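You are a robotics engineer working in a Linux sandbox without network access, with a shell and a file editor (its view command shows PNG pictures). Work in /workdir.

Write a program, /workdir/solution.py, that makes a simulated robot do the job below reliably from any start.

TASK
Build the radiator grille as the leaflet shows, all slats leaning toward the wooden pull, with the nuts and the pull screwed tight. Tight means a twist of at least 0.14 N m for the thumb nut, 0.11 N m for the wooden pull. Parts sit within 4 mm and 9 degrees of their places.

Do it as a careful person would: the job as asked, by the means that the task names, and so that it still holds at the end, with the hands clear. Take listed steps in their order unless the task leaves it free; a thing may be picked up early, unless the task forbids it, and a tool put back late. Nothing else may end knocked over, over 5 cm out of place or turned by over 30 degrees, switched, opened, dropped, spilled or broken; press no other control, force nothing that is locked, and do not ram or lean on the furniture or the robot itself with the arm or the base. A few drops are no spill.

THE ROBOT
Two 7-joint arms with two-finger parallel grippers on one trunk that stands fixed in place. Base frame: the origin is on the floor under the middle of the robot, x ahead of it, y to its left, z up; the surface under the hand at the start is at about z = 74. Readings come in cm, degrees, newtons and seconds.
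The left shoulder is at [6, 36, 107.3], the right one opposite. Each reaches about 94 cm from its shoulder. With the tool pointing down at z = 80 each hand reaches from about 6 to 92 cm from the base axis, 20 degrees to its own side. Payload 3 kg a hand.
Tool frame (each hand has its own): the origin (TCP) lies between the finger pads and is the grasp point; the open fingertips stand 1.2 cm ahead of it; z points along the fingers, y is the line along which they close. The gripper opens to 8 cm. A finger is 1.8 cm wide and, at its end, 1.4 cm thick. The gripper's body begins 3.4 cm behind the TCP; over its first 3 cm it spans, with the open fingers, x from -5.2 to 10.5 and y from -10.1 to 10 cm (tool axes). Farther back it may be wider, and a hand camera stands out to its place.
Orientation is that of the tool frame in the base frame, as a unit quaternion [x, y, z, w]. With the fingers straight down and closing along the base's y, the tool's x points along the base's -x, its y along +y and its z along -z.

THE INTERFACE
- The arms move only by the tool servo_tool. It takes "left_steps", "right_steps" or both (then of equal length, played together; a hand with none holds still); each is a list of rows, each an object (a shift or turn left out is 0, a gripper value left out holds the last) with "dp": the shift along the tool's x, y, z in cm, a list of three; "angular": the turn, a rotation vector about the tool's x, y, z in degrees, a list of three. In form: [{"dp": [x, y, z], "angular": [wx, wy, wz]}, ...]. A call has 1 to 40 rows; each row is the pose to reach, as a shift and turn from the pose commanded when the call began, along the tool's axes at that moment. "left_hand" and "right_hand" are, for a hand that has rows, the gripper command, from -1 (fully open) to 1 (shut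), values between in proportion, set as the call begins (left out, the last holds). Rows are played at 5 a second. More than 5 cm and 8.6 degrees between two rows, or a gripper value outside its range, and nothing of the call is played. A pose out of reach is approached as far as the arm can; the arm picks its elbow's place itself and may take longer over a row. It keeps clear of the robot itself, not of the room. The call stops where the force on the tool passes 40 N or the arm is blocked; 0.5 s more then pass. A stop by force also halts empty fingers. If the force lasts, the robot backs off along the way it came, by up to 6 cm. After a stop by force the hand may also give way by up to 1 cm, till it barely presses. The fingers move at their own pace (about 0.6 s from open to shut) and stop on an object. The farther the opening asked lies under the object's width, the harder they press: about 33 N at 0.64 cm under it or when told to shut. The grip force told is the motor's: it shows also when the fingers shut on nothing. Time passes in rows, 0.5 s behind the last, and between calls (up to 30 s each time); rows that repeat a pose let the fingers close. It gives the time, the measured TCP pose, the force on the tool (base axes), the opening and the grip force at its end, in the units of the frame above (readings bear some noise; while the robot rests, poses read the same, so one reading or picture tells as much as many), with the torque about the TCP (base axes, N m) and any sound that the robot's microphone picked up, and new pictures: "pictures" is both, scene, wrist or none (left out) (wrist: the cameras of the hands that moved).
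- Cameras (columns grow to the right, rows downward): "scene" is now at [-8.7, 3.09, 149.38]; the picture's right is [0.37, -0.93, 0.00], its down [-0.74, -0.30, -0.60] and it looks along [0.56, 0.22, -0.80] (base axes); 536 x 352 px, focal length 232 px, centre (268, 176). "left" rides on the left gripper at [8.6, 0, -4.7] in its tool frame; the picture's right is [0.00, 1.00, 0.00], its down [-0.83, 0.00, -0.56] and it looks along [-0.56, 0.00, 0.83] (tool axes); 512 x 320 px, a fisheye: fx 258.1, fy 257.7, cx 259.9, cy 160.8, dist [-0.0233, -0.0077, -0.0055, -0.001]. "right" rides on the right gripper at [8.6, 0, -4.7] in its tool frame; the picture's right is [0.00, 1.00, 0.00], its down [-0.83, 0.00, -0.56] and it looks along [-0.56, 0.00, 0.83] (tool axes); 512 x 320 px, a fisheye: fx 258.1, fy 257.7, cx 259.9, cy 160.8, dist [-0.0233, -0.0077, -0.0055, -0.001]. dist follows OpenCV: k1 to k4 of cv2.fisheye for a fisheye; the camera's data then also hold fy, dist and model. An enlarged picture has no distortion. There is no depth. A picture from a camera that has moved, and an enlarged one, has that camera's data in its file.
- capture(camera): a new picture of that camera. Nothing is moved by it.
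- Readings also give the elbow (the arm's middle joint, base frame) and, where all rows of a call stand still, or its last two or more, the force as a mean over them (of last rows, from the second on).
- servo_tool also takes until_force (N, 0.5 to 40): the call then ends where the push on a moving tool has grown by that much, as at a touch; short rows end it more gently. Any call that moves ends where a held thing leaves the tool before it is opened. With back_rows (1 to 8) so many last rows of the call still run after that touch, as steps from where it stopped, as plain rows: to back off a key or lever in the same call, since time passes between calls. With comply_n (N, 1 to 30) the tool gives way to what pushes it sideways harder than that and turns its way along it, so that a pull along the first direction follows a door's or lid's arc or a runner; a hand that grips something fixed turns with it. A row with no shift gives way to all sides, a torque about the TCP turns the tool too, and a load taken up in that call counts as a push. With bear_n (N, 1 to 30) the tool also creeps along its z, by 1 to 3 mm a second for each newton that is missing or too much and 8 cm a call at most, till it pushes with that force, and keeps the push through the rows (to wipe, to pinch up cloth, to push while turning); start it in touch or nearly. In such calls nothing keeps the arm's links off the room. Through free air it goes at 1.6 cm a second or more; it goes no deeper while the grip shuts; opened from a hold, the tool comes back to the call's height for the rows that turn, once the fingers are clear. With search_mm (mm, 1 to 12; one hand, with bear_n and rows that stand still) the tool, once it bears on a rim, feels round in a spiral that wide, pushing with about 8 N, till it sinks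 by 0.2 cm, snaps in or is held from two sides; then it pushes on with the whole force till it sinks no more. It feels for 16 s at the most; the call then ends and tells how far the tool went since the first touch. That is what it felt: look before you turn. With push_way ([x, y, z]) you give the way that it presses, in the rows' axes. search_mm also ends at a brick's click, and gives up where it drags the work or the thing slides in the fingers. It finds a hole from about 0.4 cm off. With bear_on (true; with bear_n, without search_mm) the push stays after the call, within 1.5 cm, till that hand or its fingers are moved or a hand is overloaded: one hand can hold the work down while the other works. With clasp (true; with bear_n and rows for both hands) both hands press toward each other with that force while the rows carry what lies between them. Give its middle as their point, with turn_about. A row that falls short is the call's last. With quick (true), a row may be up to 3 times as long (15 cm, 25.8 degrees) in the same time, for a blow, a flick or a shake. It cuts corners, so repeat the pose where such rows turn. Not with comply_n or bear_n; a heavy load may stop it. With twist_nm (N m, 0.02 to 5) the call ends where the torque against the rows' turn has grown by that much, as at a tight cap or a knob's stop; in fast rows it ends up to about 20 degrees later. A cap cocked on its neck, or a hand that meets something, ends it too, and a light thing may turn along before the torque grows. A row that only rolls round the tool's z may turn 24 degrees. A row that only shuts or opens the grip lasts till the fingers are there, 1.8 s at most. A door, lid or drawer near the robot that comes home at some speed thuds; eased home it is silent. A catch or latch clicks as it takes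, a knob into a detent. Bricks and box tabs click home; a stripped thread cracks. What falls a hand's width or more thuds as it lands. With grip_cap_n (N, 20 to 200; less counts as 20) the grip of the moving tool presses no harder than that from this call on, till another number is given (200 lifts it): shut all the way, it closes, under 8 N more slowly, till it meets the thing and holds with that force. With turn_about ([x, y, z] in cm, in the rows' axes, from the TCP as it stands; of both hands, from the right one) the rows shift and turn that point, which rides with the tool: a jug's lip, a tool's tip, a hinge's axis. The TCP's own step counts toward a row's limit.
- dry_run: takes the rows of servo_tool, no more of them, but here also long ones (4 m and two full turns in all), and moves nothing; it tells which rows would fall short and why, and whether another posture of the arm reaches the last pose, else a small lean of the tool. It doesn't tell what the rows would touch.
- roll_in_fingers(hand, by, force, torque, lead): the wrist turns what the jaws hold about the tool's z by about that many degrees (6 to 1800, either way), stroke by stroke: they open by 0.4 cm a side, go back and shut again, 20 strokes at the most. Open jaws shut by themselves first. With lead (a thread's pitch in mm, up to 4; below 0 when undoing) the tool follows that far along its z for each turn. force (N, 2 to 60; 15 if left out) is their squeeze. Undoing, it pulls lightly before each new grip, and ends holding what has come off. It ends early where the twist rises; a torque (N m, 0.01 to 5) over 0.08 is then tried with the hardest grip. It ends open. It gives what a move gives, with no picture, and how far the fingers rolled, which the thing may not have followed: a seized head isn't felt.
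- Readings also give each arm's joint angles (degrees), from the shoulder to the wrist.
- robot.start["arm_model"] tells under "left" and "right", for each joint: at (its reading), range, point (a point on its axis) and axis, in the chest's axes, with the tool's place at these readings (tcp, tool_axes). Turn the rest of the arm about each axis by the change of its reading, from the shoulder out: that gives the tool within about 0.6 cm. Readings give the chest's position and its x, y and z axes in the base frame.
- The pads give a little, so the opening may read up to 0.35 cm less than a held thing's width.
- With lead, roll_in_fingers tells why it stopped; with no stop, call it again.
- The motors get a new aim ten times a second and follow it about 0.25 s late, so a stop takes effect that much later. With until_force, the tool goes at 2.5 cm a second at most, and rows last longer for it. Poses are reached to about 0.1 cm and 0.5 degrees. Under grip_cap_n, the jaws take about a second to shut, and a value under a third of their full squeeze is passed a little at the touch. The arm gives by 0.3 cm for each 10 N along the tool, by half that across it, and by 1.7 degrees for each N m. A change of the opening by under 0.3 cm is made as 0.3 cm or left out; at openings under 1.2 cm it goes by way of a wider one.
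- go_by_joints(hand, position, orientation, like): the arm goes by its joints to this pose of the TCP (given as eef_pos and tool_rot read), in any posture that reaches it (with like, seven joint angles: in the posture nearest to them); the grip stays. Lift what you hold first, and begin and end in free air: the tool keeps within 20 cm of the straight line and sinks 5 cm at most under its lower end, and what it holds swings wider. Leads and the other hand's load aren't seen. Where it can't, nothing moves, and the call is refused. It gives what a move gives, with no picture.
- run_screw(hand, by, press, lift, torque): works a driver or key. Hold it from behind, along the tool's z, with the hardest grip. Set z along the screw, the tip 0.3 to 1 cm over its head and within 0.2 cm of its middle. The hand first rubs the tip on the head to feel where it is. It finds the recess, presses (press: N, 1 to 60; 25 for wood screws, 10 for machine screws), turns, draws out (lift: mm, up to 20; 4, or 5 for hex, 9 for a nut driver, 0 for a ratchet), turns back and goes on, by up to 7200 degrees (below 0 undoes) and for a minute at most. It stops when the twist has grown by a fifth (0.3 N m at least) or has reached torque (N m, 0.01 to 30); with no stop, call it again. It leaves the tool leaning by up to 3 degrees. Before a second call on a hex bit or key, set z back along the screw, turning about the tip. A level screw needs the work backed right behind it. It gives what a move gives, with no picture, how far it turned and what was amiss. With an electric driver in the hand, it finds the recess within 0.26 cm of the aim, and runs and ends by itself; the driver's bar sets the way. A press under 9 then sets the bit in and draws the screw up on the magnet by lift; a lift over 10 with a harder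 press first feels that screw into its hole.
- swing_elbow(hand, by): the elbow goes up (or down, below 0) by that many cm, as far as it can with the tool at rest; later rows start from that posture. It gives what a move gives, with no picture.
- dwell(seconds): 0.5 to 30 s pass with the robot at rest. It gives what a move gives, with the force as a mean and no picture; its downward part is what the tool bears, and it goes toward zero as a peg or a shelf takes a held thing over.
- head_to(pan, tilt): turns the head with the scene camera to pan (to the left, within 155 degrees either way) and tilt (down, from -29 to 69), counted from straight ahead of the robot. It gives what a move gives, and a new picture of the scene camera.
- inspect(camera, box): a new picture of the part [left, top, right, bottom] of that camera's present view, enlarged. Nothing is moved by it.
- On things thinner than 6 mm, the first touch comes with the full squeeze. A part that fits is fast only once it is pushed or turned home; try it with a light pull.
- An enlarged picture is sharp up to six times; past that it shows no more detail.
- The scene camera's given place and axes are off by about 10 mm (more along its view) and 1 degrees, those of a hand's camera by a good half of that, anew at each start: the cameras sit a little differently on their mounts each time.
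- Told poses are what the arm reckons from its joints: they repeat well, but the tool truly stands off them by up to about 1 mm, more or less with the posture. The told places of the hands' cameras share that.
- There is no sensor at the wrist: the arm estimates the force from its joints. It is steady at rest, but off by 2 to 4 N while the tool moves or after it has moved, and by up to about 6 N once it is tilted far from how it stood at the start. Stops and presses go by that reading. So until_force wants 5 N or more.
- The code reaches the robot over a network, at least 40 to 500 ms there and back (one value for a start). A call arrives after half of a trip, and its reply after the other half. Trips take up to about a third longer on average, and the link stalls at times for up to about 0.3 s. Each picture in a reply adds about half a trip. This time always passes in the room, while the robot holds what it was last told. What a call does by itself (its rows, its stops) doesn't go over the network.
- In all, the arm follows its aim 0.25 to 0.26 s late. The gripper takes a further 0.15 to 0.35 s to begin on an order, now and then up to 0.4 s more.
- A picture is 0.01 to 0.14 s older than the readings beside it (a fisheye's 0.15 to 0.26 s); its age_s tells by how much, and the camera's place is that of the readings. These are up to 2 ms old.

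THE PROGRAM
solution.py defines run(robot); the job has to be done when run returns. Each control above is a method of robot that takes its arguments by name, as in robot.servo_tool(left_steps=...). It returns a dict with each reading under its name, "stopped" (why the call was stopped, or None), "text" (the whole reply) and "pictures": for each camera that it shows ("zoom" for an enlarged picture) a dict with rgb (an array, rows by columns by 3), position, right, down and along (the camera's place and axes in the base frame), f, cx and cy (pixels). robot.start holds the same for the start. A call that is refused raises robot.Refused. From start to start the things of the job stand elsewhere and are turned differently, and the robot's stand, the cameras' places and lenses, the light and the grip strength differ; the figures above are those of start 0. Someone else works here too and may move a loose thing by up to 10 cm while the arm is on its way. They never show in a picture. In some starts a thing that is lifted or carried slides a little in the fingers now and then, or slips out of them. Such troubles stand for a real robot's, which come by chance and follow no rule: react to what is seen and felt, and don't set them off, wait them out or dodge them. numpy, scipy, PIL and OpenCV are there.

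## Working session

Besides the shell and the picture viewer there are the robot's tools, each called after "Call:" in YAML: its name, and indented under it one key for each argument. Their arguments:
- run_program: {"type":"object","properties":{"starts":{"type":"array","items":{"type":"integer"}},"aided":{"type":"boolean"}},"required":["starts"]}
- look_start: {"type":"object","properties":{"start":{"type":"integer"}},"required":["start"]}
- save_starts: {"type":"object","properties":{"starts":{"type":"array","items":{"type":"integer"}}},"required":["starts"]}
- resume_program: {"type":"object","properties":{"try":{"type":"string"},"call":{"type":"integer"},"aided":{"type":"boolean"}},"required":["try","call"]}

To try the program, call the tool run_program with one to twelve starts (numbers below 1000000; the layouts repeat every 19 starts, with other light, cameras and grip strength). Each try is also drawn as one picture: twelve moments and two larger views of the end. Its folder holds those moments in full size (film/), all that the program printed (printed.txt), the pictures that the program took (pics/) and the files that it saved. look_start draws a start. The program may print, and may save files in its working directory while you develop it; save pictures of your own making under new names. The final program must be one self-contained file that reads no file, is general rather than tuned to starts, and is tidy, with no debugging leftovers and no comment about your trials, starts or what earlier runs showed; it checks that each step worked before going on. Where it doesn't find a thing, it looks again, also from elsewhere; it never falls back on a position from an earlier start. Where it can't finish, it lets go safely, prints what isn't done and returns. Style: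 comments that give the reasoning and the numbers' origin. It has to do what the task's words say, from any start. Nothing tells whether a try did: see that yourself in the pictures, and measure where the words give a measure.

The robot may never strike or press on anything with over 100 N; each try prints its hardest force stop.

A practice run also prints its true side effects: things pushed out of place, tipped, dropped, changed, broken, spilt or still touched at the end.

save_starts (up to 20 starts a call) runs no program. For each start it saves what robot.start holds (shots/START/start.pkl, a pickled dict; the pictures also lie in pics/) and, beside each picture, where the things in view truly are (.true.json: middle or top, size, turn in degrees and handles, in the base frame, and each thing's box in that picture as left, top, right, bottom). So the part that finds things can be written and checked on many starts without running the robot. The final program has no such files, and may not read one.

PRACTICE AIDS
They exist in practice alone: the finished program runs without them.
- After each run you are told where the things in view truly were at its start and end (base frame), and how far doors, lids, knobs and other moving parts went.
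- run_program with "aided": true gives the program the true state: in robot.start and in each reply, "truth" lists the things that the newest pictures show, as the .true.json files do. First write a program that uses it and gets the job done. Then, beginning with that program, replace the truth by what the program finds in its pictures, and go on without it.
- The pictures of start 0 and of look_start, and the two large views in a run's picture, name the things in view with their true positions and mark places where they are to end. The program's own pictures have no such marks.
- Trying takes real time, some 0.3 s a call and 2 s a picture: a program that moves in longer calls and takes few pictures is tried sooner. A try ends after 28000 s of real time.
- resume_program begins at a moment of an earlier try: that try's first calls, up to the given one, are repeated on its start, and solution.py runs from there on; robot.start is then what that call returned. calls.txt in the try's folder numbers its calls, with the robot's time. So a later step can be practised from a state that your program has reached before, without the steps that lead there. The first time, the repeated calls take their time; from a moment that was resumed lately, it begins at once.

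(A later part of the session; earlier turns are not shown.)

Call:
run_program:
  starts: [82,83,84,85,86,87,88,89,90,91,92,93]

```text
start 82: the program ran to its end; ended at 1910 s after 914 calls; force stops 0; side effects: none; picture: runs/034_start82/film.png
truly, at the start (base frame, cm): grille frame middle [62.9, 15.1, 77.1], turned -94.0 degrees; slotted rail middle [43.7, 19.3, 75.5], turned -91.0 degrees; cover strip middle [59.5, -7.8, 75.6], turned 0.0 degrees; slotted rail middle [48.7, 13.4, 75.5], turned -91.0 degrees; cover strip middle [59.5, -13.2, 75.6], turned 0.0 degrees; louvre slat middle [52.9, 53.1, 75.8], turned -11.0 degrees; louvre slat middle [55.8, 52.5, 75.8], turned -11.0 degrees; louvre slat middle [58.8, 51.9, 75.8], turned -11.0 degrees; louvre slat middle [61.7, 51.3, 75.8], turned -11.0 degrees; louvre slat middle [64.7, 50.7, 75.8], turned -11.0 degrees; louvre slat middle [67.6, 50.1, 75.8], turned -11.0 degrees; louvre slat middle [70.5, 49.6, 75.8], turned -11.0 degrees; louvre slat middle [73.5, 49.0, 75.8], turned -11.0 degrees; louvre slat middle [76.4, 48.4, 75.8], turned -11.0 degrees; louvre slat middle [79.4, 47.8, 75.8], turned -11.0 degrees; louvre slat middle [82.3, 47.2, 75.8], turned -11.0 degrees
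truly, at the end (base frame, cm): grille frame middle [62.4, 15.3, 77.1], turned -94.0 degrees; slotted rail middle [55.1, 15.9, 76.9], turned -94.0 degrees; cover strip middle [69.9, 14.8, 78.8], turned -94.0 degrees; slotted rail middle [69.9, 14.9, 76.9], turned -94.0 degrees; cover strip middle [55.1, 15.9, 78.8], turned -94.0 degrees; louvre slat middle [61.6, 2.5, 77.1], turned -94.0 degrees; louvre slat middle [61.8, 5.1, 77.1], turned -94.0 degrees; louvre slat middle [62.1, 12.9, 77.1], turned 86.0 degrees; louvre slat middle [62.7, 20.6, 77.1], turned 86.0 degrees; louvre slat middle [62.8, 23.2, 77.1], turned 86.0 degrees; louvre slat middle [61.8, 7.7, 77.1], turned 86.0 degrees; louvre slat middle [62.0, 10.3, 77.1], turned 86.0 degrees; louvre slat middle [62.4, 15.4, 77.1], turned 86.0 degrees; louvre slat middle [62.6, 18.0, 77.1], turned 86.0 degrees; louvre slat middle [63.0, 25.8, 77.1], turned -94.0 degrees; louvre slat middle [63.2, 28.4, 77.1], turned -94.0 degrees
Looking again, as the left hand can't reach [ 71. -13.  88.].
Looking again, as the left hand can't reach [ 70. -13.  88.].
The grille is built; the nuts and the pull are tight.
clock 1909.3 calls 914

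start 83: the program ran to its end; ended at 1648 s after 896 calls; force stops 0; side effects: none; picture: runs/034_start83/film.png
truly, at the start (base frame, cm): grille frame middle [48.5, 21.1, 77.1], turned -94.0 degrees; slotted rail middle [27.4, 23.8, 75.5], turned -86.0 degrees; cover strip middle [45.0, -2.2, 75.6], turned -4.0 degrees; slotted rail middle [33.4, 20.4, 75.5], turned -88.0 degrees; cover strip middle [44.7, -7.6, 75.6], turned -4.0 degrees; louvre slat middle [34.0, 55.1, 75.8], turned 4.0 degrees; louvre slat middle [37.0, 55.4, 75.8], turned 4.0 degrees; louvre slat middle [40.0, 55.6, 75.8], turned 4.0 degrees; louvre slat middle [43.0, 55.8, 75.8], turned 4.0 degrees; louvre slat middle [46.0, 56.0, 75.8], turned 4.0 degrees; louvre slat middle [49.0, 56.3, 75.8], turned 4.0 degrees; louvre slat middle [52.0, 56.5, 75.8], turned 4.0 degrees; louvre slat middle [55.0, 56.7, 75.8], turned 4.0 degrees; louvre slat middle [58.0, 57.0, 75.8], turned 4.0 degrees; louvre slat middle [61.0, 57.2, 75.8], turned 4.0 degrees; louvre slat middle [63.9, 57.4, 75.8], turned 4.0 degrees
truly, at the end (base frame, cm): grille frame middle [48.1, 21.6, 77.1], turned -94.0 degrees; slotted rail middle [55.5, 21.1, 76.9], turned -94.0 degrees; cover strip middle [40.8, 22.0, 78.8], turned -94.0 degrees; slotted rail middle [40.7, 22.2, 76.9], turned -94.0 degrees; cover strip middle [55.5, 21.1, 78.8], turned 86.0 degrees; louvre slat middle [47.2, 8.7, 77.1], turned 86.0 degrees; louvre slat middle [47.3, 11.3, 77.1], turned 86.0 degrees; louvre slat middle [47.5, 13.9, 77.1], turned 86.0 degrees; louvre slat middle [48.1, 21.7, 77.1], turned 86.0 degrees; louvre slat middle [48.6, 29.4, 77.1], turned 86.0 degrees; louvre slat middle [48.8,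 32.0, 77.1], turned 86.0 degrees; louvre slat middle [48.4, 26.9, 77.1], turned 86.0 degrees; louvre slat middle [47.7, 16.5, 77.1], turned 86.0 degrees; louvre slat middle [47.9, 19.1, 77.1], turned 86.0 degrees; louvre slat middle [48.3, 24.3, 77.1], turned 86.0 degrees; louvre slat middle [49.0, 34.6, 77.1], turned 86.0 degrees
Looking again, as a part has slipped out of the fingers.
The grille is built; the nuts and the pull are tight.
clock 1648.2 calls 896

start 84: the program ran to its end; ended at 1969 s after 988 calls; force stops 0; side effects: none; picture: runs/034_start84/film.png
truly, at the start (base frame, cm): grille frame middle [53.8, 10.0, 77.1], turned -88.0 degrees; slotted rail middle [26.9, 14.0, 75.5], turned -89.0 degrees; cover strip middle [42.8, -13.2, 75.6], turned 3.0 degrees; slotted rail middle [35.6, 10.9, 75.5], turned -87.0 degrees; cover strip middle [43.1, -18.6, 75.6], turned 3.0 degrees; louvre slat middle [27.0, 46.8, 75.8], turned -12.0 degrees; louvre slat middle [30.0, 46.2, 75.8], turned -12.0 degrees; louvre slat middle [32.9, 45.6, 75.8], turned -12.0 degrees; louvre slat middle [35.8, 44.9, 75.8], turned -12.0 degrees; louvre slat middle [38.8, 44.3, 75.8], turned -12.0 degrees; louvre slat middle [41.7, 43.7, 75.8], turned -12.0 degrees; louvre slat middle [44.6, 43.0, 75.8], turned -12.0 degrees; louvre slat middle [47.6, 42.4, 75.8], turned -12.0 degrees; louvre slat middle [50.5, 41.7, 75.8], turned -12.0 degrees; louvre slat middle [53.4, 41.1, 75.8], turned -12.0 degrees; louvre slat middle [56.4, 40.5, 75.8], turned -12.0 degrees
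truly, at the end (base frame, cm): grille frame middle [53.6, 10.1, 77.1], turned -88.0 degrees; slotted rail middle [61.1, 10.4, 76.9], turned -88.0 degrees; cover strip middle [46.3, 9.9, 78.8], turned 92.0 degrees; slotted rail middle [46.3, 9.9, 76.9], turned -88.0 degrees; cover strip middle [61.1, 10.3, 78.8], turned 92.0 degrees; louvre slat middle [54.0, -2.8, 77.1], turned -88.0 degrees; louvre slat middle [53.9, -0.2, 77.1], turned -88.0 degrees; louvre slat middle [53.8, 2.4, 77.1], turned 92.0 degrees; louvre slat middle [53.9, 5.0, 77.1], turned 92.0 degrees; louvre slat middle [53.7, 7.6, 77.1], turned -88.0 degrees; louvre slat middle [53.6, 10.2, 77.1], turned -88.0 degrees; louvre slat middle [53.5, 15.4, 77.1], turned -88.0 degrees; louvre slat middle [53.5, 12.8, 77.1], turned 92.0 degrees; louvre slat middle [53.3, 23.2, 77.1], turned -88.0 degrees; louvre slat middle [53.4, 18.0, 77.1], turned -88.0 degrees; louvre slat middle [53.3, 20.6, 77.1], turned -88.0 degrees
Looking from elsewhere, as the left camera's views of the frame don't agree.
The grille is built; the nuts and the pull are tight.
clock 1968.9 calls 988

start 85: the program ran to its end; ended at 1899 s after 932 calls; force stops 1, the hardest at 40 N; side effects: none; picture: runs/034_start85/film.png
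truly, at the start (base frame, cm): grille frame middle [53.2, 22.7, 77.1], turned -89.0 degrees; slotted rail middle [30.6, 21.1, 75.5], turned -88.0 degrees; cover strip middle [47.5, -2.3, 75.6], turned -10.0 degrees; slotted rail middle [35.8, 25.0, 75.5], turned -93.0 degrees; cover strip middle [46.6, -7.6, 75.6], turned -10.0 degrees; louvre slat middle [38.7, 53.8, 75.8], turned 3.0 degrees; louvre slat middle [41.7, 54.0, 75.8], turned 3.0 degrees; louvre slat middle [44.7, 54.1, 75.8], turned 3.0 degrees; louvre slat middle [47.7, 54.3, 75.8], turned 3.0 degrees; louvre slat middle [50.7, 54.5, 75.8], turned 3.0 degrees; louvre slat middle [53.7, 54.6, 75.8], turned 3.0 degrees; louvre slat middle [56.7, 54.8, 75.8], turned 3.0 degrees; louvre slat middle [59.7, 55.0, 75.8], turned 3.0 degrees; louvre slat middle [62.7, 55.1, 75.8], turned 3.0 degrees; louvre slat middle [65.7, 55.3, 75.8], turned 3.0 degrees; louvre slat middle [68.7, 55.5, 75.8], turned 3.0 degrees
truly, at the end (base frame, cm): grille frame middle [53.6, 22.4, 77.1], turned -89.0 degrees; slotted rail middle [46.2, 22.3, 76.9], turned -89.0 degrees; cover strip middle [46.2, 22.3, 78.8], turned 91.0 degrees; slotted rail middle [61.0, 22.6, 76.9], turned -89.0 degrees; cover strip middle [61.0, 22.6, 78.8], turned 91.0 degrees; louvre slat middle [53.8, 9.5, 77.1], turned -89.0 degrees; louvre slat middle [53.7, 14.7, 77.1], turned 91.0 degrees; louvre slat middle [53.7, 12.1, 77.1], turned 91.0 degrees; louvre slat middle [53.5, 25.1, 77.1], turned 91.0 degrees; louvre slat middle [53.5, 27.7, 77.1], turned 91.0 degrees; louvre slat middle [53.4, 30.3, 77.1], turned 91.0 degrees; louvre slat middle [53.6, 17.3, 77.1], turned 91.0 degrees; louvre slat middle [53.6, 19.9, 77.1], turned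 91.0 degrees; louvre slat middle [53.6, 22.5, 77.1], turned 91.0 degrees; louvre slat middle [53.4, 32.9, 77.1], turned 91.0 degrees; louvre slat middle [53.3, 35.5, 77.1], turned 91.0 degrees
Looking again, as a part has slipped out of the fingers.
Looking again, as the nut isn't where it was seen.
The grille is built; the nuts and the pull are tight.
clock 1899.0 calls 932

start 86: the program ran to its end; ended at 1653 s after 895 calls; force stops 0; side effects: none; picture: runs/034_start86/film.png
truly, at the start (base frame, cm): grille frame middle [56.5, 10.6, 77.1], turned -81.0 degrees; slotted rail middle [33.2, 22.5, 75.5], turned -95.0 degrees; cover strip middle [49.5, -12.8, 75.6], turned 0.0 degrees; slotted rail middle [39.5, 9.9, 75.5], turned -88.0 degrees; cover strip middle [49.5, -18.2, 75.6], turned 0.0 degrees; louvre slat middle [43.5, 42.5, 75.8], turned 5.0 degrees; louvre slat middle [46.4, 42.8, 75.8], turned 5.0 degrees; louvre slat middle [49.4, 43.1, 75.8], turned 5.0 degrees; louvre slat middle [52.4, 43.3, 75.8], turned 5.0 degrees; louvre slat middle [55.4, 43.6, 75.8], turned 5.0 degrees; louvre slat middle [58.4, 43.9, 75.8], turned 5.0 degrees; louvre slat middle [61.4, 44.1, 75.8], turned 5.0 degrees; louvre slat middle [64.4, 44.4, 75.8], turned 5.0 degrees; louvre slat middle [67.4, 44.7, 75.8], turned 5.0 degrees; louvre slat middle [70.3, 44.9, 75.8], turned 5.0 degrees; louvre slat middle [73.3, 45.2, 75.8], turned 5.0 degrees
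truly, at the end (base frame, cm): grille frame middle [56.4, 10.6, 77.1], turned -81.0 degrees; slotted rail middle [63.7, 11.9, 76.9], turned -81.0 degrees; cover strip middle [63.6, 11.7, 78.8], turned 99.0 degrees; slotted rail middle [49.1, 9.6, 76.9], turned -81.0 degrees; cover strip middle [49.0, 9.5, 78.8], turned 99.0 degrees; louvre slat middle [58.4, -2.1, 77.1], turned -81.0 degrees; louvre slat middle [58.1, 0.5, 77.1], turned -81.0 degrees; louvre slat middle [57.6, 3.0, 77.1], turned -81.0 degrees; louvre slat middle [56.4, 10.7, 77.1], turned 99.0 degrees; louvre slat middle [56.0, 13.3, 77.1], turned 99.0 degrees; louvre slat middle [57.2, 5.6, 77.1], turned -81.0 degrees; louvre slat middle [56.8, 8.2, 77.1], turned -81.0 degrees; louvre slat middle [55.6, 15.9, 77.1], turned 99.0 degrees; louvre slat middle [54.4, 23.6, 77.1], turned 99.0 degrees; louvre slat middle [55.2, 18.5, 77.1], turned 99.0 degrees; louvre slat middle [54.9, 21.0, 77.1], turned 99.0 degrees
The grille is built; the nuts and the pull are tight.
clock 1653.1 calls 895

start 87: the program ran to its end; ended at 2000 s after 928 calls; force stops 0; side effects: none; picture: runs/034_start87/film.png
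truly, at the start (base frame, cm): grille frame middle [54.6, 11.4, 77.1], turned -84.0 degrees; slotted rail middle [32.9, 9.4, 75.5], turned -94.0 degrees; cover strip middle [52.9, -16.3, 75.6], turned 7.0 degrees; slotted rail middle [38.3, 10.2, 75.5], turned -91.0 degrees; cover strip middle [53.5, -21.7, 75.6], turned 7.0 degrees; louvre slat middle [43.3, 41.0, 75.8], turned 12.0 degrees; louvre slat middle [46.2, 41.6, 75.8], turned 12.0 degrees; louvre slat middle [49.1, 42.2, 75.8], turned 12.0 degrees; louvre slat middle [52.1, 42.8, 75.8], turned 12.0 degrees; louvre slat middle [55.0, 43.4, 75.8], turned 12.0 degrees; louvre slat middle [57.9, 44.0, 75.8], turned 12.0 degrees; louvre slat middle [60.9, 44.7, 75.8], turned 12.0 degrees; louvre slat middle [63.8, 45.3, 75.8], turned 12.0 degrees; louvre slat middle [66.7, 45.9, 75.8], turned 12.0 degrees; louvre slat middle [69.7, 46.5, 75.8], turned 12.0 degrees; louvre slat middle [72.6, 47.1, 75.8], turned 12.0 degrees
truly, at the end (base frame, cm): grille frame middle [54.0, 11.6, 77.1], turned -84.0 degrees; slotted rail middle [61.3, 12.3, 76.9], turned -84.0 degrees; cover strip middle [61.3, 12.3, 78.8], turned 96.0 degrees; slotted rail middle [46.5, 10.9, 76.9], turned -84.0 degrees; cover strip middle [46.6, 10.8, 78.8], turned -84.0 degrees; louvre slat middle [55.2, -1.3, 77.1], turned -84.0 degrees; louvre slat middle [55.0, 1.3, 77.1], turned -84.0 degrees; louvre slat middle [54.7, 3.9, 77.1], turned -84.0 degrees; louvre slat middle [53.9, 11.6, 77.1], turned 96.0 degrees; louvre slat middle [53.7, 14.2, 77.1], turned 96.0 degrees; louvre slat middle [53.1, 19.4, 77.1], turned 96.0 degrees; louvre slat middle [52.6, 24.5, 77.1], turned 96.0 degrees; louvre slat middle [52.9, 22.0, 77.1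], turned 96.0 degrees; louvre slat middle [53.4, 16.8, 77.1], turned 96.0 degrees; louvre slat middle [54.4, 6.4, 77.1], turned -84.0 degrees; louvre slat middle [54.1, 9.0, 77.1], turned 96.0 degrees
Looking again, as the rail doesn't sit in its place.
The grille is built; the nuts and the pull are tight.
clock 1999.9 calls 928

start 88: the program ran to its end; ended at 1745 s after 899 calls; force stops 0; side effects: none; picture: runs/034_start88/film.png
truly, at the start (base frame, cm): grille frame middle [50.3, 17.4, 77.1], turned -91.0 degrees; slotted rail middle [27.4, 14.3, 75.5], turned -90.0 degrees; cover strip middle [44.3, -7.8, 75.6], turned 5.0 degrees; slotted rail middle [34.4, 18.6, 75.5], turned -95.0 degrees; cover strip middle [44.8, -13.2, 75.6], turned 5.0 degrees; louvre slat middle [37.6, 49.4, 75.8], turned -4.0 degrees; louvre slat middle [40.6, 49.2, 75.8], turned -4.0 degrees; louvre slat middle [43.6, 49.0, 75.8], turned -4.0 degrees; louvre slat middle [46.6, 48.8, 75.8], turned -4.0 degrees; louvre slat middle [49.6, 48.6, 75.8], turned -4.0 degrees; louvre slat middle [52.6, 48.3, 75.8], turned -4.0 degrees; louvre slat middle [55.6, 48.1, 75.8], turned -4.0 degrees; louvre slat middle [58.5, 47.9, 75.8], turned -4.0 degrees; louvre slat middle [61.5, 47.7, 75.8], turned -4.0 degrees; louvre slat middle [64.5, 47.5, 75.8], turned -4.0 degrees; louvre slat middle [67.5, 47.3, 75.8], turned -4.0 degrees
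truly, at the end (base frame, cm): grille frame middle [49.9, 17.5, 77.1], turned -91.0 degrees; slotted rail middle [42.7, 17.7, 76.9], turned -91.0 degrees; cover strip middle [42.6, 17.5, 78.8], turned 89.0 degrees; slotted rail middle [57.4, 17.5, 76.9], turned -91.0 degrees; cover strip middle [57.4, 17.4, 78.8], turned 90.0 degrees; louvre slat middle [49.9, 4.6, 77.1], turned 89.0 degrees; louvre slat middle [50.0, 7.2, 77.1], turned 89.0 degrees; louvre slat middle [50.0, 9.8, 77.1], turned 89.0 degrees; louvre slat middle [50.0, 12.4, 77.1], turned -91.0 degrees; louvre slat middle [50.2, 28.0, 77.1], turned 89.0 degrees; louvre slat middle [50.1, 22.8, 77.1], turned 89.0 degrees; louvre slat middle [50.2, 25.4, 77.1], turned -91.0 degrees; louvre slat middle [50.2, 30.6, 77.1], turned 89.0 degrees; louvre slat middle [50.1, 20.2, 77.1], turned 89.0 degrees; louvre slat middle [50.1, 17.6, 77.1], turned 89.0 degrees; louvre slat middle [50.0, 15.0, 77.1], turned -91.0 degrees
The grille is built; the nuts and the pull are tight.
clock 1745.2 calls 899

start 89: the program ran to its end; ended at 1940 s after 945 calls; force stops 0; side effects: none; picture: runs/034_start89/film.png
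truly, at the start (base frame, cm): grille frame middle [62.5, 17.8, 77.1], turned 90.0 degrees; slotted rail middle [44.3, 23.0, 75.5], turned -88.0 degrees; cover strip middle [59.5, -7.8, 75.6], turned 0.0 degrees; slotted rail middle [49.0, 15.0, 75.5], turned -90.0 degrees; cover strip middle [59.5, -13.2, 75.6], turned 0.0 degrees; louvre slat middle [50.1, 47.5, 75.8], turned 8.0 degrees; louvre slat middle [53.1, 47.9, 75.8], turned 8.0 degrees; louvre slat middle [56.1, 48.3, 75.8], turned 8.0 degrees; louvre slat middle [59.0, 48.7, 75.8], turned 8.0 degrees; louvre slat middle [62.0, 49.1, 75.8], turned 8.0 degrees; louvre slat middle [65.0, 49.5, 75.8], turned 8.0 degrees; louvre slat middle [67.9, 49.9, 75.8], turned 8.0 degrees; louvre slat middle [70.9, 50.3, 75.8], turned 8.0 degrees; louvre slat middle [73.9, 50.7, 75.8], turned 8.0 degrees; louvre slat middle [76.9, 51.1, 75.8], turned 8.0 degrees; louvre slat middle [79.8, 51.5, 75.8], turned 8.0 degrees
truly, at the end (base frame, cm): grille frame middle [62.5, 17.9, 77.1], turned 91.0 degrees; slotted rail middle [69.9, 18.0, 76.9], turned 91.0 degrees; cover strip middle [69.9, 18.0, 78.8], turned 92.0 degrees; slotted rail middle [55.1, 17.6, 76.9], turned 91.0 degrees; cover strip middle [55.2, 17.6, 78.8], turned -89.0 degrees; louvre slat middle [62.4, 20.4, 77.1], turned -89.0 degrees; louvre slat middle [62.4, 17.8, 77.1], turned -89.0 degrees; louvre slat middle [62.5, 15.2, 77.1], turned -89.0 degrees; louvre slat middle [62.6, 12.6, 77.1], turned -89.0 degrees; louvre slat middle [62.7, 7.4, 77.1], turned -89.0 degrees; louvre slat middle [62.8, 4.8, 77.1], turned 91.0 degrees; louvre slat middle [62.1, 30.8, 77.1], turned -89.0 degrees; louvre slat middle [62.2, 28.2, 77.1], turned -89.0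 degrees; louvre slat middle [62.2, 25.6, 77.1], turned -89.0 degrees; louvre slat middle [62.3, 23.0, 77.1], turned -89.0 degrees; louvre slat middle [62.6, 10.0, 77.1], turned -89.0 degrees
Looking again, as the fingers shut to 0.0 cm, which isn't the nut's width.
The grille is built; the nuts and the pull are tight.
clock 1939.3 calls 945

start 90: the program ran to its end; ended at 2011 s after 1051 calls; force stops 0; side effects: none; picture: runs/034_start90/film.png
truly, at the start (base frame, cm): grille frame middle [63.7, 19.3, 77.1], turned -93.0 degrees; slotted rail middle [42.7, 21.6, 75.5], turned -92.0 degrees; cover strip middle [66.7, -4.4, 75.6], turned 1.0 degrees; slotted rail middle [47.9, 21.3, 75.5], turned -87.0 degrees; cover strip middle [66.8, -9.8, 75.6], turned 1.0 degrees; louvre slat middle [41.3, 51.6, 75.8], turned 0.0 degrees; louvre slat middle [44.3, 51.7, 75.8], turned 0.0 degrees; louvre slat middle [47.3, 51.7, 75.8], turned 0.0 degrees; louvre slat middle [50.3, 51.7, 75.8], turned 0.0 degrees; louvre slat middle [53.3, 51.7, 75.8], turned 0.0 degrees; louvre slat middle [56.3, 51.7, 75.8], turned 0.0 degrees; louvre slat middle [59.3, 51.7, 75.8], turned 0.0 degrees; louvre slat middle [62.3, 51.7, 75.8], turned 0.0 degrees; louvre slat middle [65.3, 51.7, 75.8], turned 0.0 degrees; louvre slat middle [68.3, 51.7, 75.8], turned 0.0 degrees; louvre slat middle [71.3, 51.7, 75.8], turned 0.0 degrees
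truly, at the end (base frame, cm): grille frame middle [63.1, 18.8, 77.1], turned -93.0 degrees; slotted rail middle [55.7, 19.3, 76.9], turned -93.0 degrees; cover strip middle [70.5, 18.3, 78.8], turned -93.0 degrees; slotted rail middle [70.6, 18.4, 76.9], turned -93.0 degrees; cover strip middle [55.8, 19.3, 78.8], turned -93.0 degrees; louvre slat middle [62.8, 13.7, 77.1], turned -93.0 degrees; louvre slat middle [63.1, 18.9, 77.1], turned 87.0 degrees; louvre slat middle [62.9, 16.3, 77.1], turned 87.0 degrees; louvre slat middle [63.2, 21.5, 77.1], turned -93.0 degrees; louvre slat middle [63.4, 24.1, 77.1], turned -93.0 degrees; louvre slat middle [62.8, 11.1, 77.1], turned -93.0 degrees; louvre slat middle [62.4, 5.9, 77.1], turned 87.0 degrees; louvre slat middle [62.5, 8.5, 77.1], turned -93.0 degrees; louvre slat middle [63.6, 26.7, 77.1], turned 87.0 degrees; louvre slat middle [63.7, 29.3, 77.1], turned -93.0 degrees; louvre slat middle [64.0, 31.8, 77.1], turned -93.0 degrees
Looking again, as a part has slipped out of the fingers.
Looking again, as a part has slipped out of the fingers.
Looking again, as the nut slid down its stud and had to be turned over.
Looking again, as the fingers met something on the way down to the nut.
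The grille is built; the nuts and the pull are tight.
clock 2011.3 calls 1051

start 91: the program ran to its end; ended at 1943 s after 896 calls; force stops 0; side effects: none; picture: runs/034_start91/film.png
truly, at the start (base frame, cm): grille frame middle [57.7, 24.3, 77.1], turned -88.0 degrees; slotted rail middle [39.5, 24.1, 75.5], turned -92.0 degrees; cover strip middle [54.5, 2.2, 75.6], turned 0.0 degrees; slotted rail middle [44.0, 25.0, 75.5], turned -90.0 degrees; cover strip middle [54.5, -3.2, 75.6], turned 0.0 degrees; louvre slat middle [38.3, 54.9, 75.8], turned 14.0 degrees; louvre slat middle [41.2, 55.6, 75.8], turned 14.0 degrees; louvre slat middle [44.1, 56.4, 75.8], turned 14.0 degrees; louvre slat middle [47.0, 57.1, 75.8], turned 14.0 degrees; louvre slat middle [49.9, 57.8, 75.8], turned 14.0 degrees; louvre slat middle [52.8, 58.6, 75.8], turned 14.0 degrees; louvre slat middle [55.7, 59.3, 75.8], turned 14.0 degrees; louvre slat middle [58.7, 60.0, 75.8], turned 14.0 degrees; louvre slat middle [61.6, 60.8, 75.8], turned 14.0 degrees; louvre slat middle [64.5, 61.5, 75.8], turned 14.0 degrees; louvre slat middle [67.4, 62.2, 75.8], turned 14.0 degrees
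truly, at the end (base frame, cm): grille frame middle [57.3, 23.4, 77.1], turned -88.0 degrees; slotted rail middle [49.8, 23.1, 76.9], turned -88.0 degrees; cover strip middle [64.6, 23.5, 78.8], turned -88.0 degrees; slotted rail middle [64.8, 23.5, 76.9], turned -88.0 degrees; cover strip middle [49.8, 23.1, 78.8], turned 92.0 degrees; louvre slat middle [57.7, 10.3, 77.1], turned -88.0 degrees; louvre slat middle [57.6, 12.9, 77.1], turned 92.0 degrees; louvre slat middle [57.2, 25.9, 77.1], turned -88.0 degrees; louvre slat middle [57.2, 28.5, 77.1], turned -88.0 degrees; louvre slat middle [57.4, 20.7, 77.1], turned -88.0 degrees; louvre slat middle [57.3, 23.3, 77.1], turned 92.0 degrees; louvre slat middle [57.2, 31.1, 77.1], turned 92.0 degrees; louvre slat middle [57.5, 18.1, 77.1], turned 92.0 degrees; louvre slat middle [57.6, 15.5, 77.1], turned 92.0 degrees; louvre slat middle [57.1, 33.7, 77.1], turned 92.0 degrees; louvre slat middle [57.0, 36.3, 77.1], turned 92.0 degrees
The grille is built; the nuts and the pull are tight.
clock 1943.0 calls 896

start 92: the program ran to its end; ended at 1641 s after 860 calls; force stops 0; side effects: none; picture: runs/034_start92/film.png
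truly, at the start (base frame, cm): grille frame middle [58.5, 15.4, 77.1], turned -97.0 degrees; slotted rail middle [32.6, 25.4, 75.5], turned -96.0 degrees; cover strip middle [51.1, -8.0, 75.6], turned 0.0 degrees; slotted rail middle [39.4, 13.3, 75.5], turned -92.0 degrees; cover strip middle [51.1, -13.4, 75.6], turned 0.0 degrees; louvre slat middle [39.5, 46.0, 75.8], turned 9.0 degrees; louvre slat middle [42.5, 46.5, 75.8], turned 9.0 degrees; louvre slat middle [45.5, 47.0, 75.8], turned 9.0 degrees; louvre slat middle [48.4, 47.5, 75.8], turned 9.0 degrees; louvre slat middle [51.4, 48.0, 75.8], turned 9.0 degrees; louvre slat middle [54.3, 48.4, 75.8], turned 9.0 degrees; louvre slat middle [57.3, 48.9, 75.8], turned 9.0 degrees; louvre slat middle [60.3, 49.4, 75.8], turned 9.0 degrees; louvre slat middle [63.2, 49.9, 75.8], turned 9.0 degrees; louvre slat middle [66.2, 50.4, 75.8], turned 9.0 degrees; louvre slat middle [69.1, 50.9, 75.8], turned 9.0 degrees
truly, at the end (base frame, cm): grille frame middle [58.2, 15.0, 77.1], turned -97.0 degrees; slotted rail middle [65.5, 14.0, 76.9], turned -97.0 degrees; cover strip middle [50.8, 15.8, 78.8], turned 83.0 degrees; slotted rail middle [50.8, 15.8, 76.9], turned -97.0 degrees; cover strip middle [65.5, 14.1, 78.8], turned 83.0 degrees; louvre slat middle [56.6, 2.0, 77.1], turned -97.0 degrees; louvre slat middle [56.9, 4.6, 77.1], turned -97.0 degrees; louvre slat middle [57.9, 12.4, 77.1], turned 83.0 degrees; louvre slat middle [58.2, 14.9, 77.1], turned -97.0 degrees; louvre slat middle [58.4, 17.5, 77.1], turned -97.0 degrees; louvre slat middle [57.2, 7.2, 77.1], turned 83.0 degrees; louvre slat middle [57.5, 9.8, 77.1], turned 83.0 degrees; louvre slat middle [58.8, 20.1, 77.1], turned 83.0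 degrees; louvre slat middle [59.8, 27.8, 77.1], turned 83.0 degrees; louvre slat middle [59.1, 22.7, 77.1], turned 83.0 degrees; louvre slat middle [59.4, 25.3, 77.1], turned 83.0 degrees
The grille is built; the nuts and the pull are tight.
clock 1640.6 calls 860

start 93: the program ran to its end; ended at 1655 s after 951 calls; force stops 0; side effects: none; picture: runs/034_start93/film.png
truly, at the start (base frame, cm): grille frame middle [61.8, 24.6, 77.1], turned -90.0 degrees; slotted rail middle [41.9, 29.1, 75.5], turned -95.0 degrees; cover strip middle [60.5, -1.1, 75.6], turned -1.0 degrees; slotted rail middle [47.6, 25.6, 75.5], turned -91.0 degrees; cover strip middle [60.4, -6.5, 75.6], turned -1.0 degrees; louvre slat middle [41.1, 57.7, 75.8], turned -7.0 degrees; louvre slat middle [44.0, 57.3, 75.8], turned -7.0 degrees; louvre slat middle [47.0, 56.9, 75.8], turned -7.0 degrees; louvre slat middle [50.0, 56.6, 75.8], turned -7.0 degrees; louvre slat middle [53.0, 56.2, 75.8], turned -7.0 degrees; louvre slat middle [56.0, 55.8, 75.8], turned -7.0 degrees; louvre slat middle [58.9, 55.5, 75.8], turned -7.0 degrees; louvre slat middle [61.9, 55.1, 75.8], turned -7.0 degrees; louvre slat middle [64.9, 54.7, 75.8], turned -7.0 degrees; louvre slat middle [67.9, 54.4, 75.8], turned -7.0 degrees; louvre slat middle [70.8, 54.0, 75.8], turned -7.0 degrees
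truly, at the end (base frame, cm): grille frame middle [61.5, 24.9, 77.1], turned -90.0 degrees; slotted rail middle [54.1, 24.8, 76.9], turned -89.0 degrees; cover strip middle [69.0, 25.0, 78.8], turned 90.0 degrees; slotted rail middle [68.9, 25.0, 76.9], turned -90.0 degrees; cover strip middle [54.2, 24.8, 78.8], turned 90.0 degrees; louvre slat middle [61.5, 11.9, 77.1], turned 91.0 degrees; louvre slat middle [61.6, 14.5, 77.1], turned 91.0 degrees; louvre slat middle [61.4, 30.1, 77.1], turned 91.0 degrees; louvre slat middle [61.5, 32.7, 77.1], turned -89.0 degrees; louvre slat middle [61.3, 35.3, 77.1], turned -89.0 degrees; louvre slat middle [61.4, 22.3, 77.1], turned -89.0 degrees; louvre slat middle [61.5, 27.5, 77.1], turned -89.0 degrees; louvre slat middle [61.5, 37.9, 77.1], turned 91.0 degrees; louvre slat middle [61.5, 17.1, 77.1], turned -89.0 degrees; louvre slat middle [61.4, 19.7, 77.1], turned 91.0 degrees; louvre slat middle [61.4, 24.9, 77.1], turned -89.0 degrees
Looking again, as a part has slipped out of the fingers.
Looking again, as a part has slipped out of the fingers.
The grille is built; the nuts and the pull are tight.
clock 1654.7 calls 951
```

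```bash
cd /workdir/runs; for s in 82 83 84 85 86 87 88 89 90 91 92 93; do d=034_start$s; echo "== $s crash $(grep -c CRASH $d/log.txt) tight $(grep -c 'rose to the torque' $d/log.txt): $(awk '/^choose/{k=$3} k=="slat"&&/^  short/{printf "%s ",$2} k=="slat"&&/shaken/{printf "(%s) ",$2} /^choose.* slat/{printf "| "} /TROUBLE/&&k=="slat"{printf "T "}' $d/log.txt)"; done; echo; grep -B6 -A8 "TROUBLE" 034_start82/log.txt | cut -c1-170; echo; head -22 034_start84/log.txt | cut -c1-170; echo; grep -n -B6 -A4 '40 N\|passed' 034_start85/log.txt | cut -c1-260
```

```text
== 82 crash 0 tight 5: | -0.01 | 0.01 | 0.05 | 0.01 | -0.03 | -0.01 | 0.05 | 0.43 (-0.06) | -0.07 | -0.09 | -0.1 
== 83 crash 0 tight 5: | 0.02 | -0.01 | -0.05 | -0.01 | -0.03 | 0.02 | -0.03 | 0.03 | 0.02 | 0.03 | 0.03 
== 84 crash 0 tight 5: | 0.0 | -0.03 | -0.06 | -0.07 | -0.02 | 0.0 | -0.01 | -0.05 | -0.06 | 0.04 | 0.02 
== 85 crash 0 tight 5: | -0.04 | 0.31 (0.25) | -0.04 | -0.03 | -0.02 | -0.0 | -0.03 | -0.04 | -0.03 | -0.01 | -0.01 
== 86 crash 0 tight 5: | -0.03 | 0.03 | 0.0 | 0.02 | -0.01 | 0.01 | -0.04 | -0.08 | -0.07 | -0.09 | -0.07 
== 87 crash 0 tight 5: | 0.03 | -0.0 | 0.02 | 0.03 | 0.01 | -0.01 | 0.02 | 0.02 | 0.02 | 0.02 | -0.01 
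== 88 crash 0 tight 5: | -0.01 | 0.0 | -0.04 | -0.02 | -0.01 | -0.03 | -0.01 | -0.02 | -0.02 | -0.05 | -0.03 
== 89 crash 0 tight 5: | -0.1 | -0.0 | -0.08 | -0.07 | -0.07 | -0.15 | -0.08 | -0.09 | -0.05 | -0.04 | -0.06 
== 90 crash 0 tight 5: | 0.28 (0.25) | -0.08 | 0.15 | -0.04 | -0.08 | -0.07 | 0.09 | -0.06 | 0.25 (0.24) | -0.02 | 0.24 (0.17) 
== 91 crash 0 tight 5: | -0.06 | -0.06 | 0.22 (0.18) | -0.05 | 0.01 | -0.04 | -0.02 | 0.19 | 0.2 (0.18) | -0.05 | -0.01 
== 92 crash 0 tight 5: | 0.01 | -0.03 | -0.01 | 0.03 | -0.01 | 0.01 | 0.0 | -0.0 | -0.01 | 0.0 | -0.02 
== 93 crash 0 tight 5: | 0.03 | 0.05 | -0.02 | 0.49 (-0.03) | 0.03 | T | 0.03 | 0.17 | T | 0.03 | 0.03 | 0.03 

  load 1.0 1 frame moved [0. 0.] 0.0 slid [ 0.06 -0.01  0.1 ] [ 0.    0.52 -0.06]
  ends [-1.57 -1.23] [-1.3 -0.5  0.1]
  short 0.01 [-3.5  0.2  5.2]
  pressed left 0.04 [-2.3  1.7  6.7]
  confirm 2 0.94 [-0.07  0.08  0.03] 0.63 off 0.15
choose left strip [ 59.54 -13.11  75.2 ] 0 place [55.02 15.57 78.4 ] 86 cost 5.23
TROUBLE 743.0 the left hand can't reach [ 71. -13.  88.]
survey: grille 0.93 [62.57 15.28 74.  ] -94.08
survey: gone [('pull', array([ 59., -20.,  75.]))]
  sight stand 0.79 [ 59.46 -10.37  74.  ] 0.21 moved [0.09 0.06]
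  sight nut 0.81 [ 67.11 -18.78  74.  ] -0.5 moved [0.16 0.79]
  sight nut 0.72 [ 53.95 -21.02  74.  ] 1.14 moved [0.22 0.46]
  sight nut 0.81 [ 64.88 -26.    74.  ] 0.46 moved [0.17 0.33]
seek 1 strip from [ 59.54 -13.11  75.6 ] found [ 59.48 -13.07  75.58] up [ 0. -0.  1.] [0.44 0.86 0.71 0.89] sure 0.58
pull [([58.9, -17.5], -90, 0.81)]
choose left strip [ 59.48 -13.07  75.18] 0 place [55.13 15.77 78.4 ] 86 cost 5.47
TROUBLE 785.5 the left hand can't reach [ 70. -13.  88.]
survey: grille 0.93 [62.56 15.28 74.  ] -94.08
survey: gone []
  sight stand 0.81 [ 59.45 -10.38  74.  ] 0.19 moved [0.02 0.01]
  sight nut 0.81 [ 67.07 -18.81  74.  ] -0.01 moved [0.05 0.49]
  sight nut 0.69 [ 54.1 -21.   74. ] 1.78 moved [0.15 0.64]
  sight nut 0.79 [ 64.82 -26.03  74.  ] 0.35 moved [0.07 0.11]
  sight pull 0.83 [ 58.83 -17.49  75.1 ] -90.45 moved [0.05 0.62]
seek 2 strip from [ 59.48 -13.07  75.58] found [ 59.46 -13.06  75.56] up [ 0. -0.  1.] [ inf 0.88 0.72 0.9 ] sure 0.6

room 19.75 58.5 [(array([ 67.42, -59.46]), -1), (array([66.73, 17.82]), 2)]
left 4 share 0.46 mount [ 1.54  1.62 -0.9 ] [-1.42  0.09  0.05] frame [55.94 11.74 74.  ] 92.06
room 19.75 59.25 [(array([ 67.48, -58.99]), -1), (array([66.85, 18.43]), 1)]
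left 5 share 0.95 mount [-0.32  0.14 -1.71] [-0.4  -0.4   0.02] frame [53.8 10.  74. ] 92.1
stud redness [0.51 0.32]
right 5 share 0.97 mount [0.14 0.28 0.09] [-0.1   0.    0.13] frame [53.74  9.96 74.  ] -87.91
stud redness [0.25 0.5 ]
scene share 0.96 [ 0.04 -0.95  1.37] [-0.04  0.07 -0.8 ]
room 21.5 58.0 [(array([ 69.84, -58.89]), 0), (array([67.77, 17.51]), 3)]
strip [([42.8, -13.3], 3, 0.8), ([43.1, -18.7], 3, 0.79)]
rail [([35.6, 10.8], -87, 0.9), ([26.9, 14.0], -89, 0.88)]
slat [([38.7, 44.2], 78, 0.74), ([29.9, 46.2], 78, 0.74), ([50.4, 41.7], 78, 0.72), ([32.8, 45.5], 78, 0.71), ([56.2, 40.4], 78, 0.71), ([35.8, 44.9], 78, 0.71), ([44.5, 
pull [([64.5, -16.2], -35, 0.68)]
nut [([68.7, -23.6], 0, 0.86), ([53.2, -26.1], -3, 0.85), ([28.2, -26.6], -1, 0.8), ([38.9, -27.4], 1, 0.76)]
slat [([27.5, 48.4], 78, 0.78)]
choose right rail [35.63 10.83 74.  ] -87 place [46.35  9.69 75.4 ] -88 cost 3.08
  sight rail 0.95 [35.61 10.8  74.  ] -87.04 moved [0.04 0.06]
  sight rail 0.98 [35.66 10.82 74.  ] -87.05 moved [0.05 0.01]
  load 0.93 0.98 frame moved [ 0.04 -0.07] -0.13 slid [ 0.08 -0.03 -0.06] [-0.02  0.15 -0.07]
  load 0.95 1 frame moved [0. 0.] 0.0 slid [-0.01  0.03  0.01] [-0.02 -0.06  0.02]
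  ends [-0.85 -0.77] [-0.4  0.5 -2.1]
  short 0.02 [-1.3 -3.2  7.7]

18-  ends [-0.84 -0.81] [-0.5  0.1  1.2]
19-  short 0.06 [-1.8 -1.8  8.1]
20-  confirm 2 0.9 [-0.03  0.08 -0.01] 0.68 off 0.08
21-choose left rail [35.95 25.03 74.  ] 87 place [60.71 22.7  75.4 ] 91 cost 9.14
22-  sight rail 1.0 [35.9  25.05 74.  ] -93.2 moved [0.06 0.13]
23-  sight rail 0.95 [35.93 25.04 74.  ] -93.23 moved [0.03 0.03]
24:   [servo_tool 147s] stopped in row 1 (left hand): the force on the tool passed its limit at 40 N (the readings are from after the stop); the commanded pose is now the measured one
25-   [servo_tool 150s] stopped in row 3 (left hand): the held thing left the tool; the commanded pose is now the measured one
26-TROUBLE 150.0 a part has slipped out of the fingers
27-survey: grille 0.96 [53.34 22.68 74.  ] -89.31
28-survey: gone [('rail', array([36., 25., 81.]))]
```

```bash
cd /workdir/runs; grep -B14 -A8 "TROUBLE" 034_start87/log.txt | cut -c1-150; echo; grep -B6 -A8 "TROUBLE" 034_start89/log.txt | cut -c1-150; echo; grep -B12 -A10 "TROUBLE.*met some" 034_start90/log.txt | cut -c1-150
```

```text
  sight rail 0.93 [38.47 10.29 74.  ] -91.04 moved [0.06 0.02]
  sight rail 0.97 [38.49 10.26 74.  ] -91.06 moved [0.03 0.02]
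  load 0.93 0.86 frame moved [-0.    0.03] 0.08 slid [ 0.02 -0.17 -0.01] [-0.03  0.21 -0.09]
  load 0.94 1 frame moved [0. 0.] 0.0 slid [-0.01 -0.   -0.04] [-0.03 -0.    0.05]
  ends [-0.76 -0.7 ] [0.5 0.5 0.8]
   [servo_tool 163s] stopped in row 14 (right hand): the force on the tool changed by as much as was asked; the commanded pose now lies on the row's l
  short 2.26 [-0.2  2.7  0.4]
   [servo_tool 170s] stopped in row 9 (right hand): the force on the tool changed by as much as was asked; the commanded pose now lies on the row's li
  short 1.39 [-0.2  0.2  1.4]
   [servo_tool 176s] stopped in row 6 (right hand): the force on the tool changed by as much as was asked; the commanded pose now lies on the row's li
  short 1.34 [0.1 0.  1.3]
   [servo_tool 182s] stopped in row 5 (right hand): the force on the tool changed by as much as was asked; the commanded pose now lies on the row's li
  short 1.28 [-0.2 -0.1  0.9]
  confirm 2 0.78 [ 0.16 -0.1   1.34] 3.9 off 2.36
TROUBLE 197.8 the rail doesn't sit in its place
survey: grille 0.92 [54.76 11.41 74.  ] -83.73
survey: gone []
seek 1 rail from [47.31 10.54 78.24] found [47.13 10.59 78.25] up [0.07 0.   1.  ] [ inf 0.92 0.63 0.88] sure 0.55
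choose right rail [47.14 10.49 76.76] -84 place [47.18 10.6  75.4 ] -84 cost 3.02
  sight rail 0.96 [47.34 10.55 76.76] -83.76 moved [0.21 0.16]
  sight rail 0.94 [47.35 10.53 76.76] -83.84 moved [0.03 0.08]
  load 0.94 0.89 frame moved [0.21 0.01] -0.26 slid [-0.01 -0.25  0.02] [-0.02  0.47 -0.16]
  load 0.97 1 frame moved [0. 0.] 0.0 slid [ 0.03  0.05 -0.  ] [-0.02 -0.23  0.04]

   [roll_in_fingers 1162s] fingers rolled: 129.0 | strokes: 4 | stopped: the twist at the wrist rose to the torque asked for
  confirm 1 0.82 [-0.04 -0.02 -0.05] 0.17 off 0.02
  confirm 2 0.82 [0.03 0.02 0.01] 2.36 off 0.04
choose left nut [ 51.18 -18.33  74.  ] -30 place [54.78 33.75 79.2 ] 91 cost 1.3
  sight nut 0.98 [ 50.92 -18.36  74.  ] 150.1 moved [0.26 0.39]
  sight nut 0.57 [ 50.91 -18.69  74.  ] 150.1 moved [0.33 0.  ]
TROUBLE 1190.8 the fingers shut to 0.0 cm, which isn't the nut's width
survey: grille 0.96 [62.49 17.93 74.  ] 91.1
survey: gone [('nut', array([ 51., -19.,  75.]))]
  sight stand 0.96 [ 59.45 -10.31  74.  ] 0.23 moved [0.16 0.01]
  sight pull 0.86 [ 44.06 -17.92  75.1 ] -135.23 moved [0.08 1.54]
  sight nut 0.75 [ 56.02 -26.26  74.  ] 5.23 moved [0.26 0.35]
seek 1 nut from [ 50.91 -18.69  74.6 ] found [ 48.06 -26.55  74.6 ] up [-0. -0.  1.] [0.57 0.8  0.72 0.91] sure 0.55
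  again [ 48.07 -26.46  74.6 ] up [-0. -0.  1.] [ inf 0.75 0.71 0.81] sure 0.48
choose left nut [ 48.07 -26.46  74.  ] -43 place [54.78 33.98 79.2 ] 91 cost 1.29

  short -0.03 [-0.1  1.3  1.4]
  confirm 1 0.96 [-0.11  0.02 -0.05] 0.49 off 0.06
  turns 5.8 stroke 170.0 1385.1
   [roll_in_fingers 1471s] fingers rolled: 170.0 | strokes: 2
   [roll_in_fingers 1484s] fingers rolled: 170.0 | strokes: 2
   [roll_in_fingers 1505s] fingers rolled: 135.0 | strokes: 3 | stopped: the twist at the wrist rose to the torque asked for
  confirm 1 0.88 [-0.04 -0.01 -0.  ] 0.07 off 0.02
somehow left nut [81.46  4.66 74.6 ] up [-0. -0.  1.] tool z [ 0.14 -0.15 -0.98] width 2.2 then False toll 12.4 cost 13.61
  sight nut 0.99 [81.59  4.57 74.  ] 1.36 moved [0.15 1.33]
  sight nut 0.99 [81.58  4.63 74.  ] 1.36 moved [0.06 0.  ]
   [servo_tool 1530s] stopped in row 5 (left hand): the force on the tool changed by as much as was asked; the commanded pose now lies on the row's li
   [servo_tool 1532s] stopped in row 3 (left hand): the force on the tool changed by as much as was asked; the commanded pose now lies on the row's li
TROUBLE 1531.9 the fingers met something on the way down to the nut
survey: grille 0.94 [63.24 19.14 74.  ] -93.12
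survey: gone []
  sight stand 0.93 [66.66 -7.12 74.  ] 0.62 moved [0.02 0.13]
seek 5 nut from [81.58  4.63 74.6 ] found [81.57  4.56 74.6 ] up [-0.  0.  1.] [0.76 0.88 0.83 0.79] sure 0.65
somehow left nut [81.57  4.56 74.6 ] up [-0.  0.  1.] tool z [ 0.19 -0.09 -0.98] width 2.2 then False toll 12.4 cost 12.68
  sight nut 0.99 [81.59  4.59 74.  ] -24.66 moved [0.04 0.29]
  sight nut 0.96 [81.63  4.63 74.  ] -24.66 moved [0.06 0.  ]
set down nut [48.    0.   74.01] -178.4 tool z [-0.21  0.   -0.98] cost 5.13 2
   [servo_tool 1608s] stopped in row 13 (left hand): the force on the tool changed by as much as was asked; the commanded pose now lies on the row's l
  sight stand 0.95 [66.64 -7.14 74.  ] 0.77 moved [0.03 0.15]
```

```bash
cd /workdir/runs; grep -n -B8 -A10 'passed its limit' 034_start85/trace.txt | cut -c1-200; grep -n -B3 -A14 'met something' 034_start90/trace.txt | head -12 | cut -c1-200; grep -n ' 1[3-9][0-9]\.[0-9] s' 034_start87/calls.txt | sed -n 18,45p; ls 034_start87/*.pkl; cat ../dev/rs ../dev/res.py
```

```text
49-choose left rail [35.95 25.03 74.  ] 87 place [60.71 22.7  75.4 ] 91 cost 9.14
50-127 right travel [ 48. -36. 124.] cost 0.7247155849228291 [[ 10. -25.  -7. 119.  -3.  86.   3.]]
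51-131 left travel [36.12 27.92 88.  ] cost 10.242136668018412 [[ -35.  -29.   63.  169.   48.   36. -111.]]
52-137    servo 1 [36.1  27.9  87.99] err [-0.02 -0.02 -0.01] [ 0.08 -0.08  0.16] F [ 0.3 -0.3  0.6] w 2.96 0.1
53-  sight rail 1.0 [35.9  25.05 74.  ] -93.2 moved [0.06 0.13]
54-141    servo 5 [35.99 25.92 79.55] err [ 0.04 -0.03  0.05] [-0.24  0.25 -0.2 ] F [ 1.2 -0.3 -0.6] w 2.96 0.1
55-  sight rail 0.95 [35.93 25.04 74.  ] -93.23 moved [0.03 0.03]
56-146    servo 10 [35.94 25.93 77.05] err [-0.04 -0.01  0.05] [-0.24  0.25 -0.15] F [0.7 0.2 1.1] w 2.96 0.1
57:   [servo_tool 147s] stopped in row 1 (left hand): the force on the tool passed its limit at 40 N (the readings are from after the stop); the commanded pose is now the measured one
58-147    servo 1 [35.96 25.94 77.05] err [-0.02  0.    0.05] [ 0.16 -0.   -0.15] F [0.6 0.3 0.4] w 2.17 32.9
59-148    servo 1 [35.95 25.93 77.05] err [-0.01 -0.01  0.  ] [ 0.16 -0.    0.  ] F [-0.3  1.   3.1] w 2.17 32.7
60-   [servo_tool 150s] stopped in row 3 (left hand): the held thing left the tool; the commanded pose is now the measured one
61-TROUBLE 150.0 a part has slipped out of the fingers
62-153    servo 2 [36.01 25.98 85.09] err [0.02 0.   0.02] [-0.16  0.   -0.  ] F [ 0.5  0.5 -0.6] w 0.0 25.4
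63-154    servo 2 [35.98 25.9  88.01] err [-0.02 -0.08  0.01] [-0.    0.    0.08] F [ 0.5  0.6 -0.1] w 0.0 25.5
64-154 left travel [ 48.  36. 124.] cost 0.9939239935473942 [[-16. -25.  12. 119.   5.  86.  -5.]]
65-survey: grille 0.96 [53.34 22.68 74.  ] -89.31
66-survey: gone [('rail', array([36., 25., 81.]))]
67-159 left travel [ 38.99  23.22 102.07] cost 0.2592956298267014 [[  8. -10.  13. 135.   2.  87.  -1.]]
798-1530    servo 10 [81.27  4.79 77.34] err [-0.31  0.16  1.78] [0.31 0.11 0.04] F [ 0.1 -0.3 -1.4] w 3.0 0.1
799-   [servo_tool 1532s] stopped in row 3 (left hand): the force on the tool changed by as much as was asked; the commanded pose now lies on the row's line, as far along as the tool got
800-1532    servo 8 [81.37  4.78 77.2 ] err [-0.21  0.15  1.64] [ 0.28 -0.   -0.12] F [ 0.3  0.9 -1. ] w 3.0 0.1
801:TROUBLE 1531.9 the fingers met something on the way down to the nut
802-1535    servo 1 [81.34  4.8  77.21] err [-0.01 -0.04  0.02] [ 0.28 -0.   -0.12] F [ 1.2  0.4 -1. ] w 3.79 0.1
803-1536    servo 2 [80.84  5.32 80.07] err [-0.08  0.03 -0.05] [ 0.28 -0.   -0.12] F [ 0.   0.8 -2.6] w 3.79 0.1
804-1538    servo 5 [79.7   6.5  88.05] err [-0.06 -0.    0.05] [ 0.28 -0.   -0.12] F [ 0.3  2.3 -2.8] w 3.79 0.1
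805-1538 left travel [ 48.  36. 124.] cost 1.4816728591578374 [[ -3. -25.   3. 119.   1.  86.  -1.]]
806-survey: grille 0.94 [63.24 19.14 74.  ] -93.12
807-survey: gone []
808-1544 left travel [77.28  6.75 93.28] cost 0.6905499261976912 [[20. 53.  4. 58. -3. 72.  1.]]
809-1552 left travel [80.1  12.77 91.9 ] cost 0.4798846760310915 [[ 12.  49.   5.  68.   6.  58. -65.]]
88:88 158.2 s dwell
89:89 158.6 s capture
90:90 162.6 s servo_tool
91:91 166.9 s servo_tool
92:92 169.7 s servo_tool
93:93 174.0 s servo_tool
94:94 176.0 s servo_tool
95:95 180.3 s servo_tool
96:96 182.3 s servo_tool
97:97 186.6 s servo_tool
98:98 188.4 s servo_tool
99:99 189.7 s servo_tool
100:100 191.2 s servo_tool
101:101 192.6 s dwell
102:102 193.0 s capture
103:103 196.4 s go_by_joints
104:104 197.8 s dwell
105:105 198.2 s capture
106:106 199.7 s capture
034_start87/k1.pkl
034_start87/s153.pkl
034_start87/s279.pkl
034_start87/s425.pkl
034_start87/s455.pkl
034_start87/s485.pkl
034_start87/s505.pkl
034_start87/s569.pkl
034_start87/s589.pkl
034_start87/s656.pkl
034_start87/s677.pkl
034_start87/s72.pkl
034_start87/s738.pkl
034_start87/s761.pkl
034_start87/s822.pkl
034_start87/s865.pkl
034_start87/s925.pkl
034_start87/t105.pkl
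034_start87/v1.pkl
#!/bin/bash
# rs RUN PICKLE : build a resume program
cd /workdir/dev; { echo "PATH='/workdir/runs/$1/$2.pkl'"; cat res.py; } > _res.py; python3 build.py $3 _res.py
import sys
def run(robot):
    F = resume(robot, PATH)
    F.find_the_work = F.recover if "/t" in PATH[-10:] else lambda: None
    try:
        F.build()
    except Trouble as trouble:
        print("Giving up", trouble, F.undone())
    else:
        print("built")
    with suppress(Trouble):
        F.free_hands()
```

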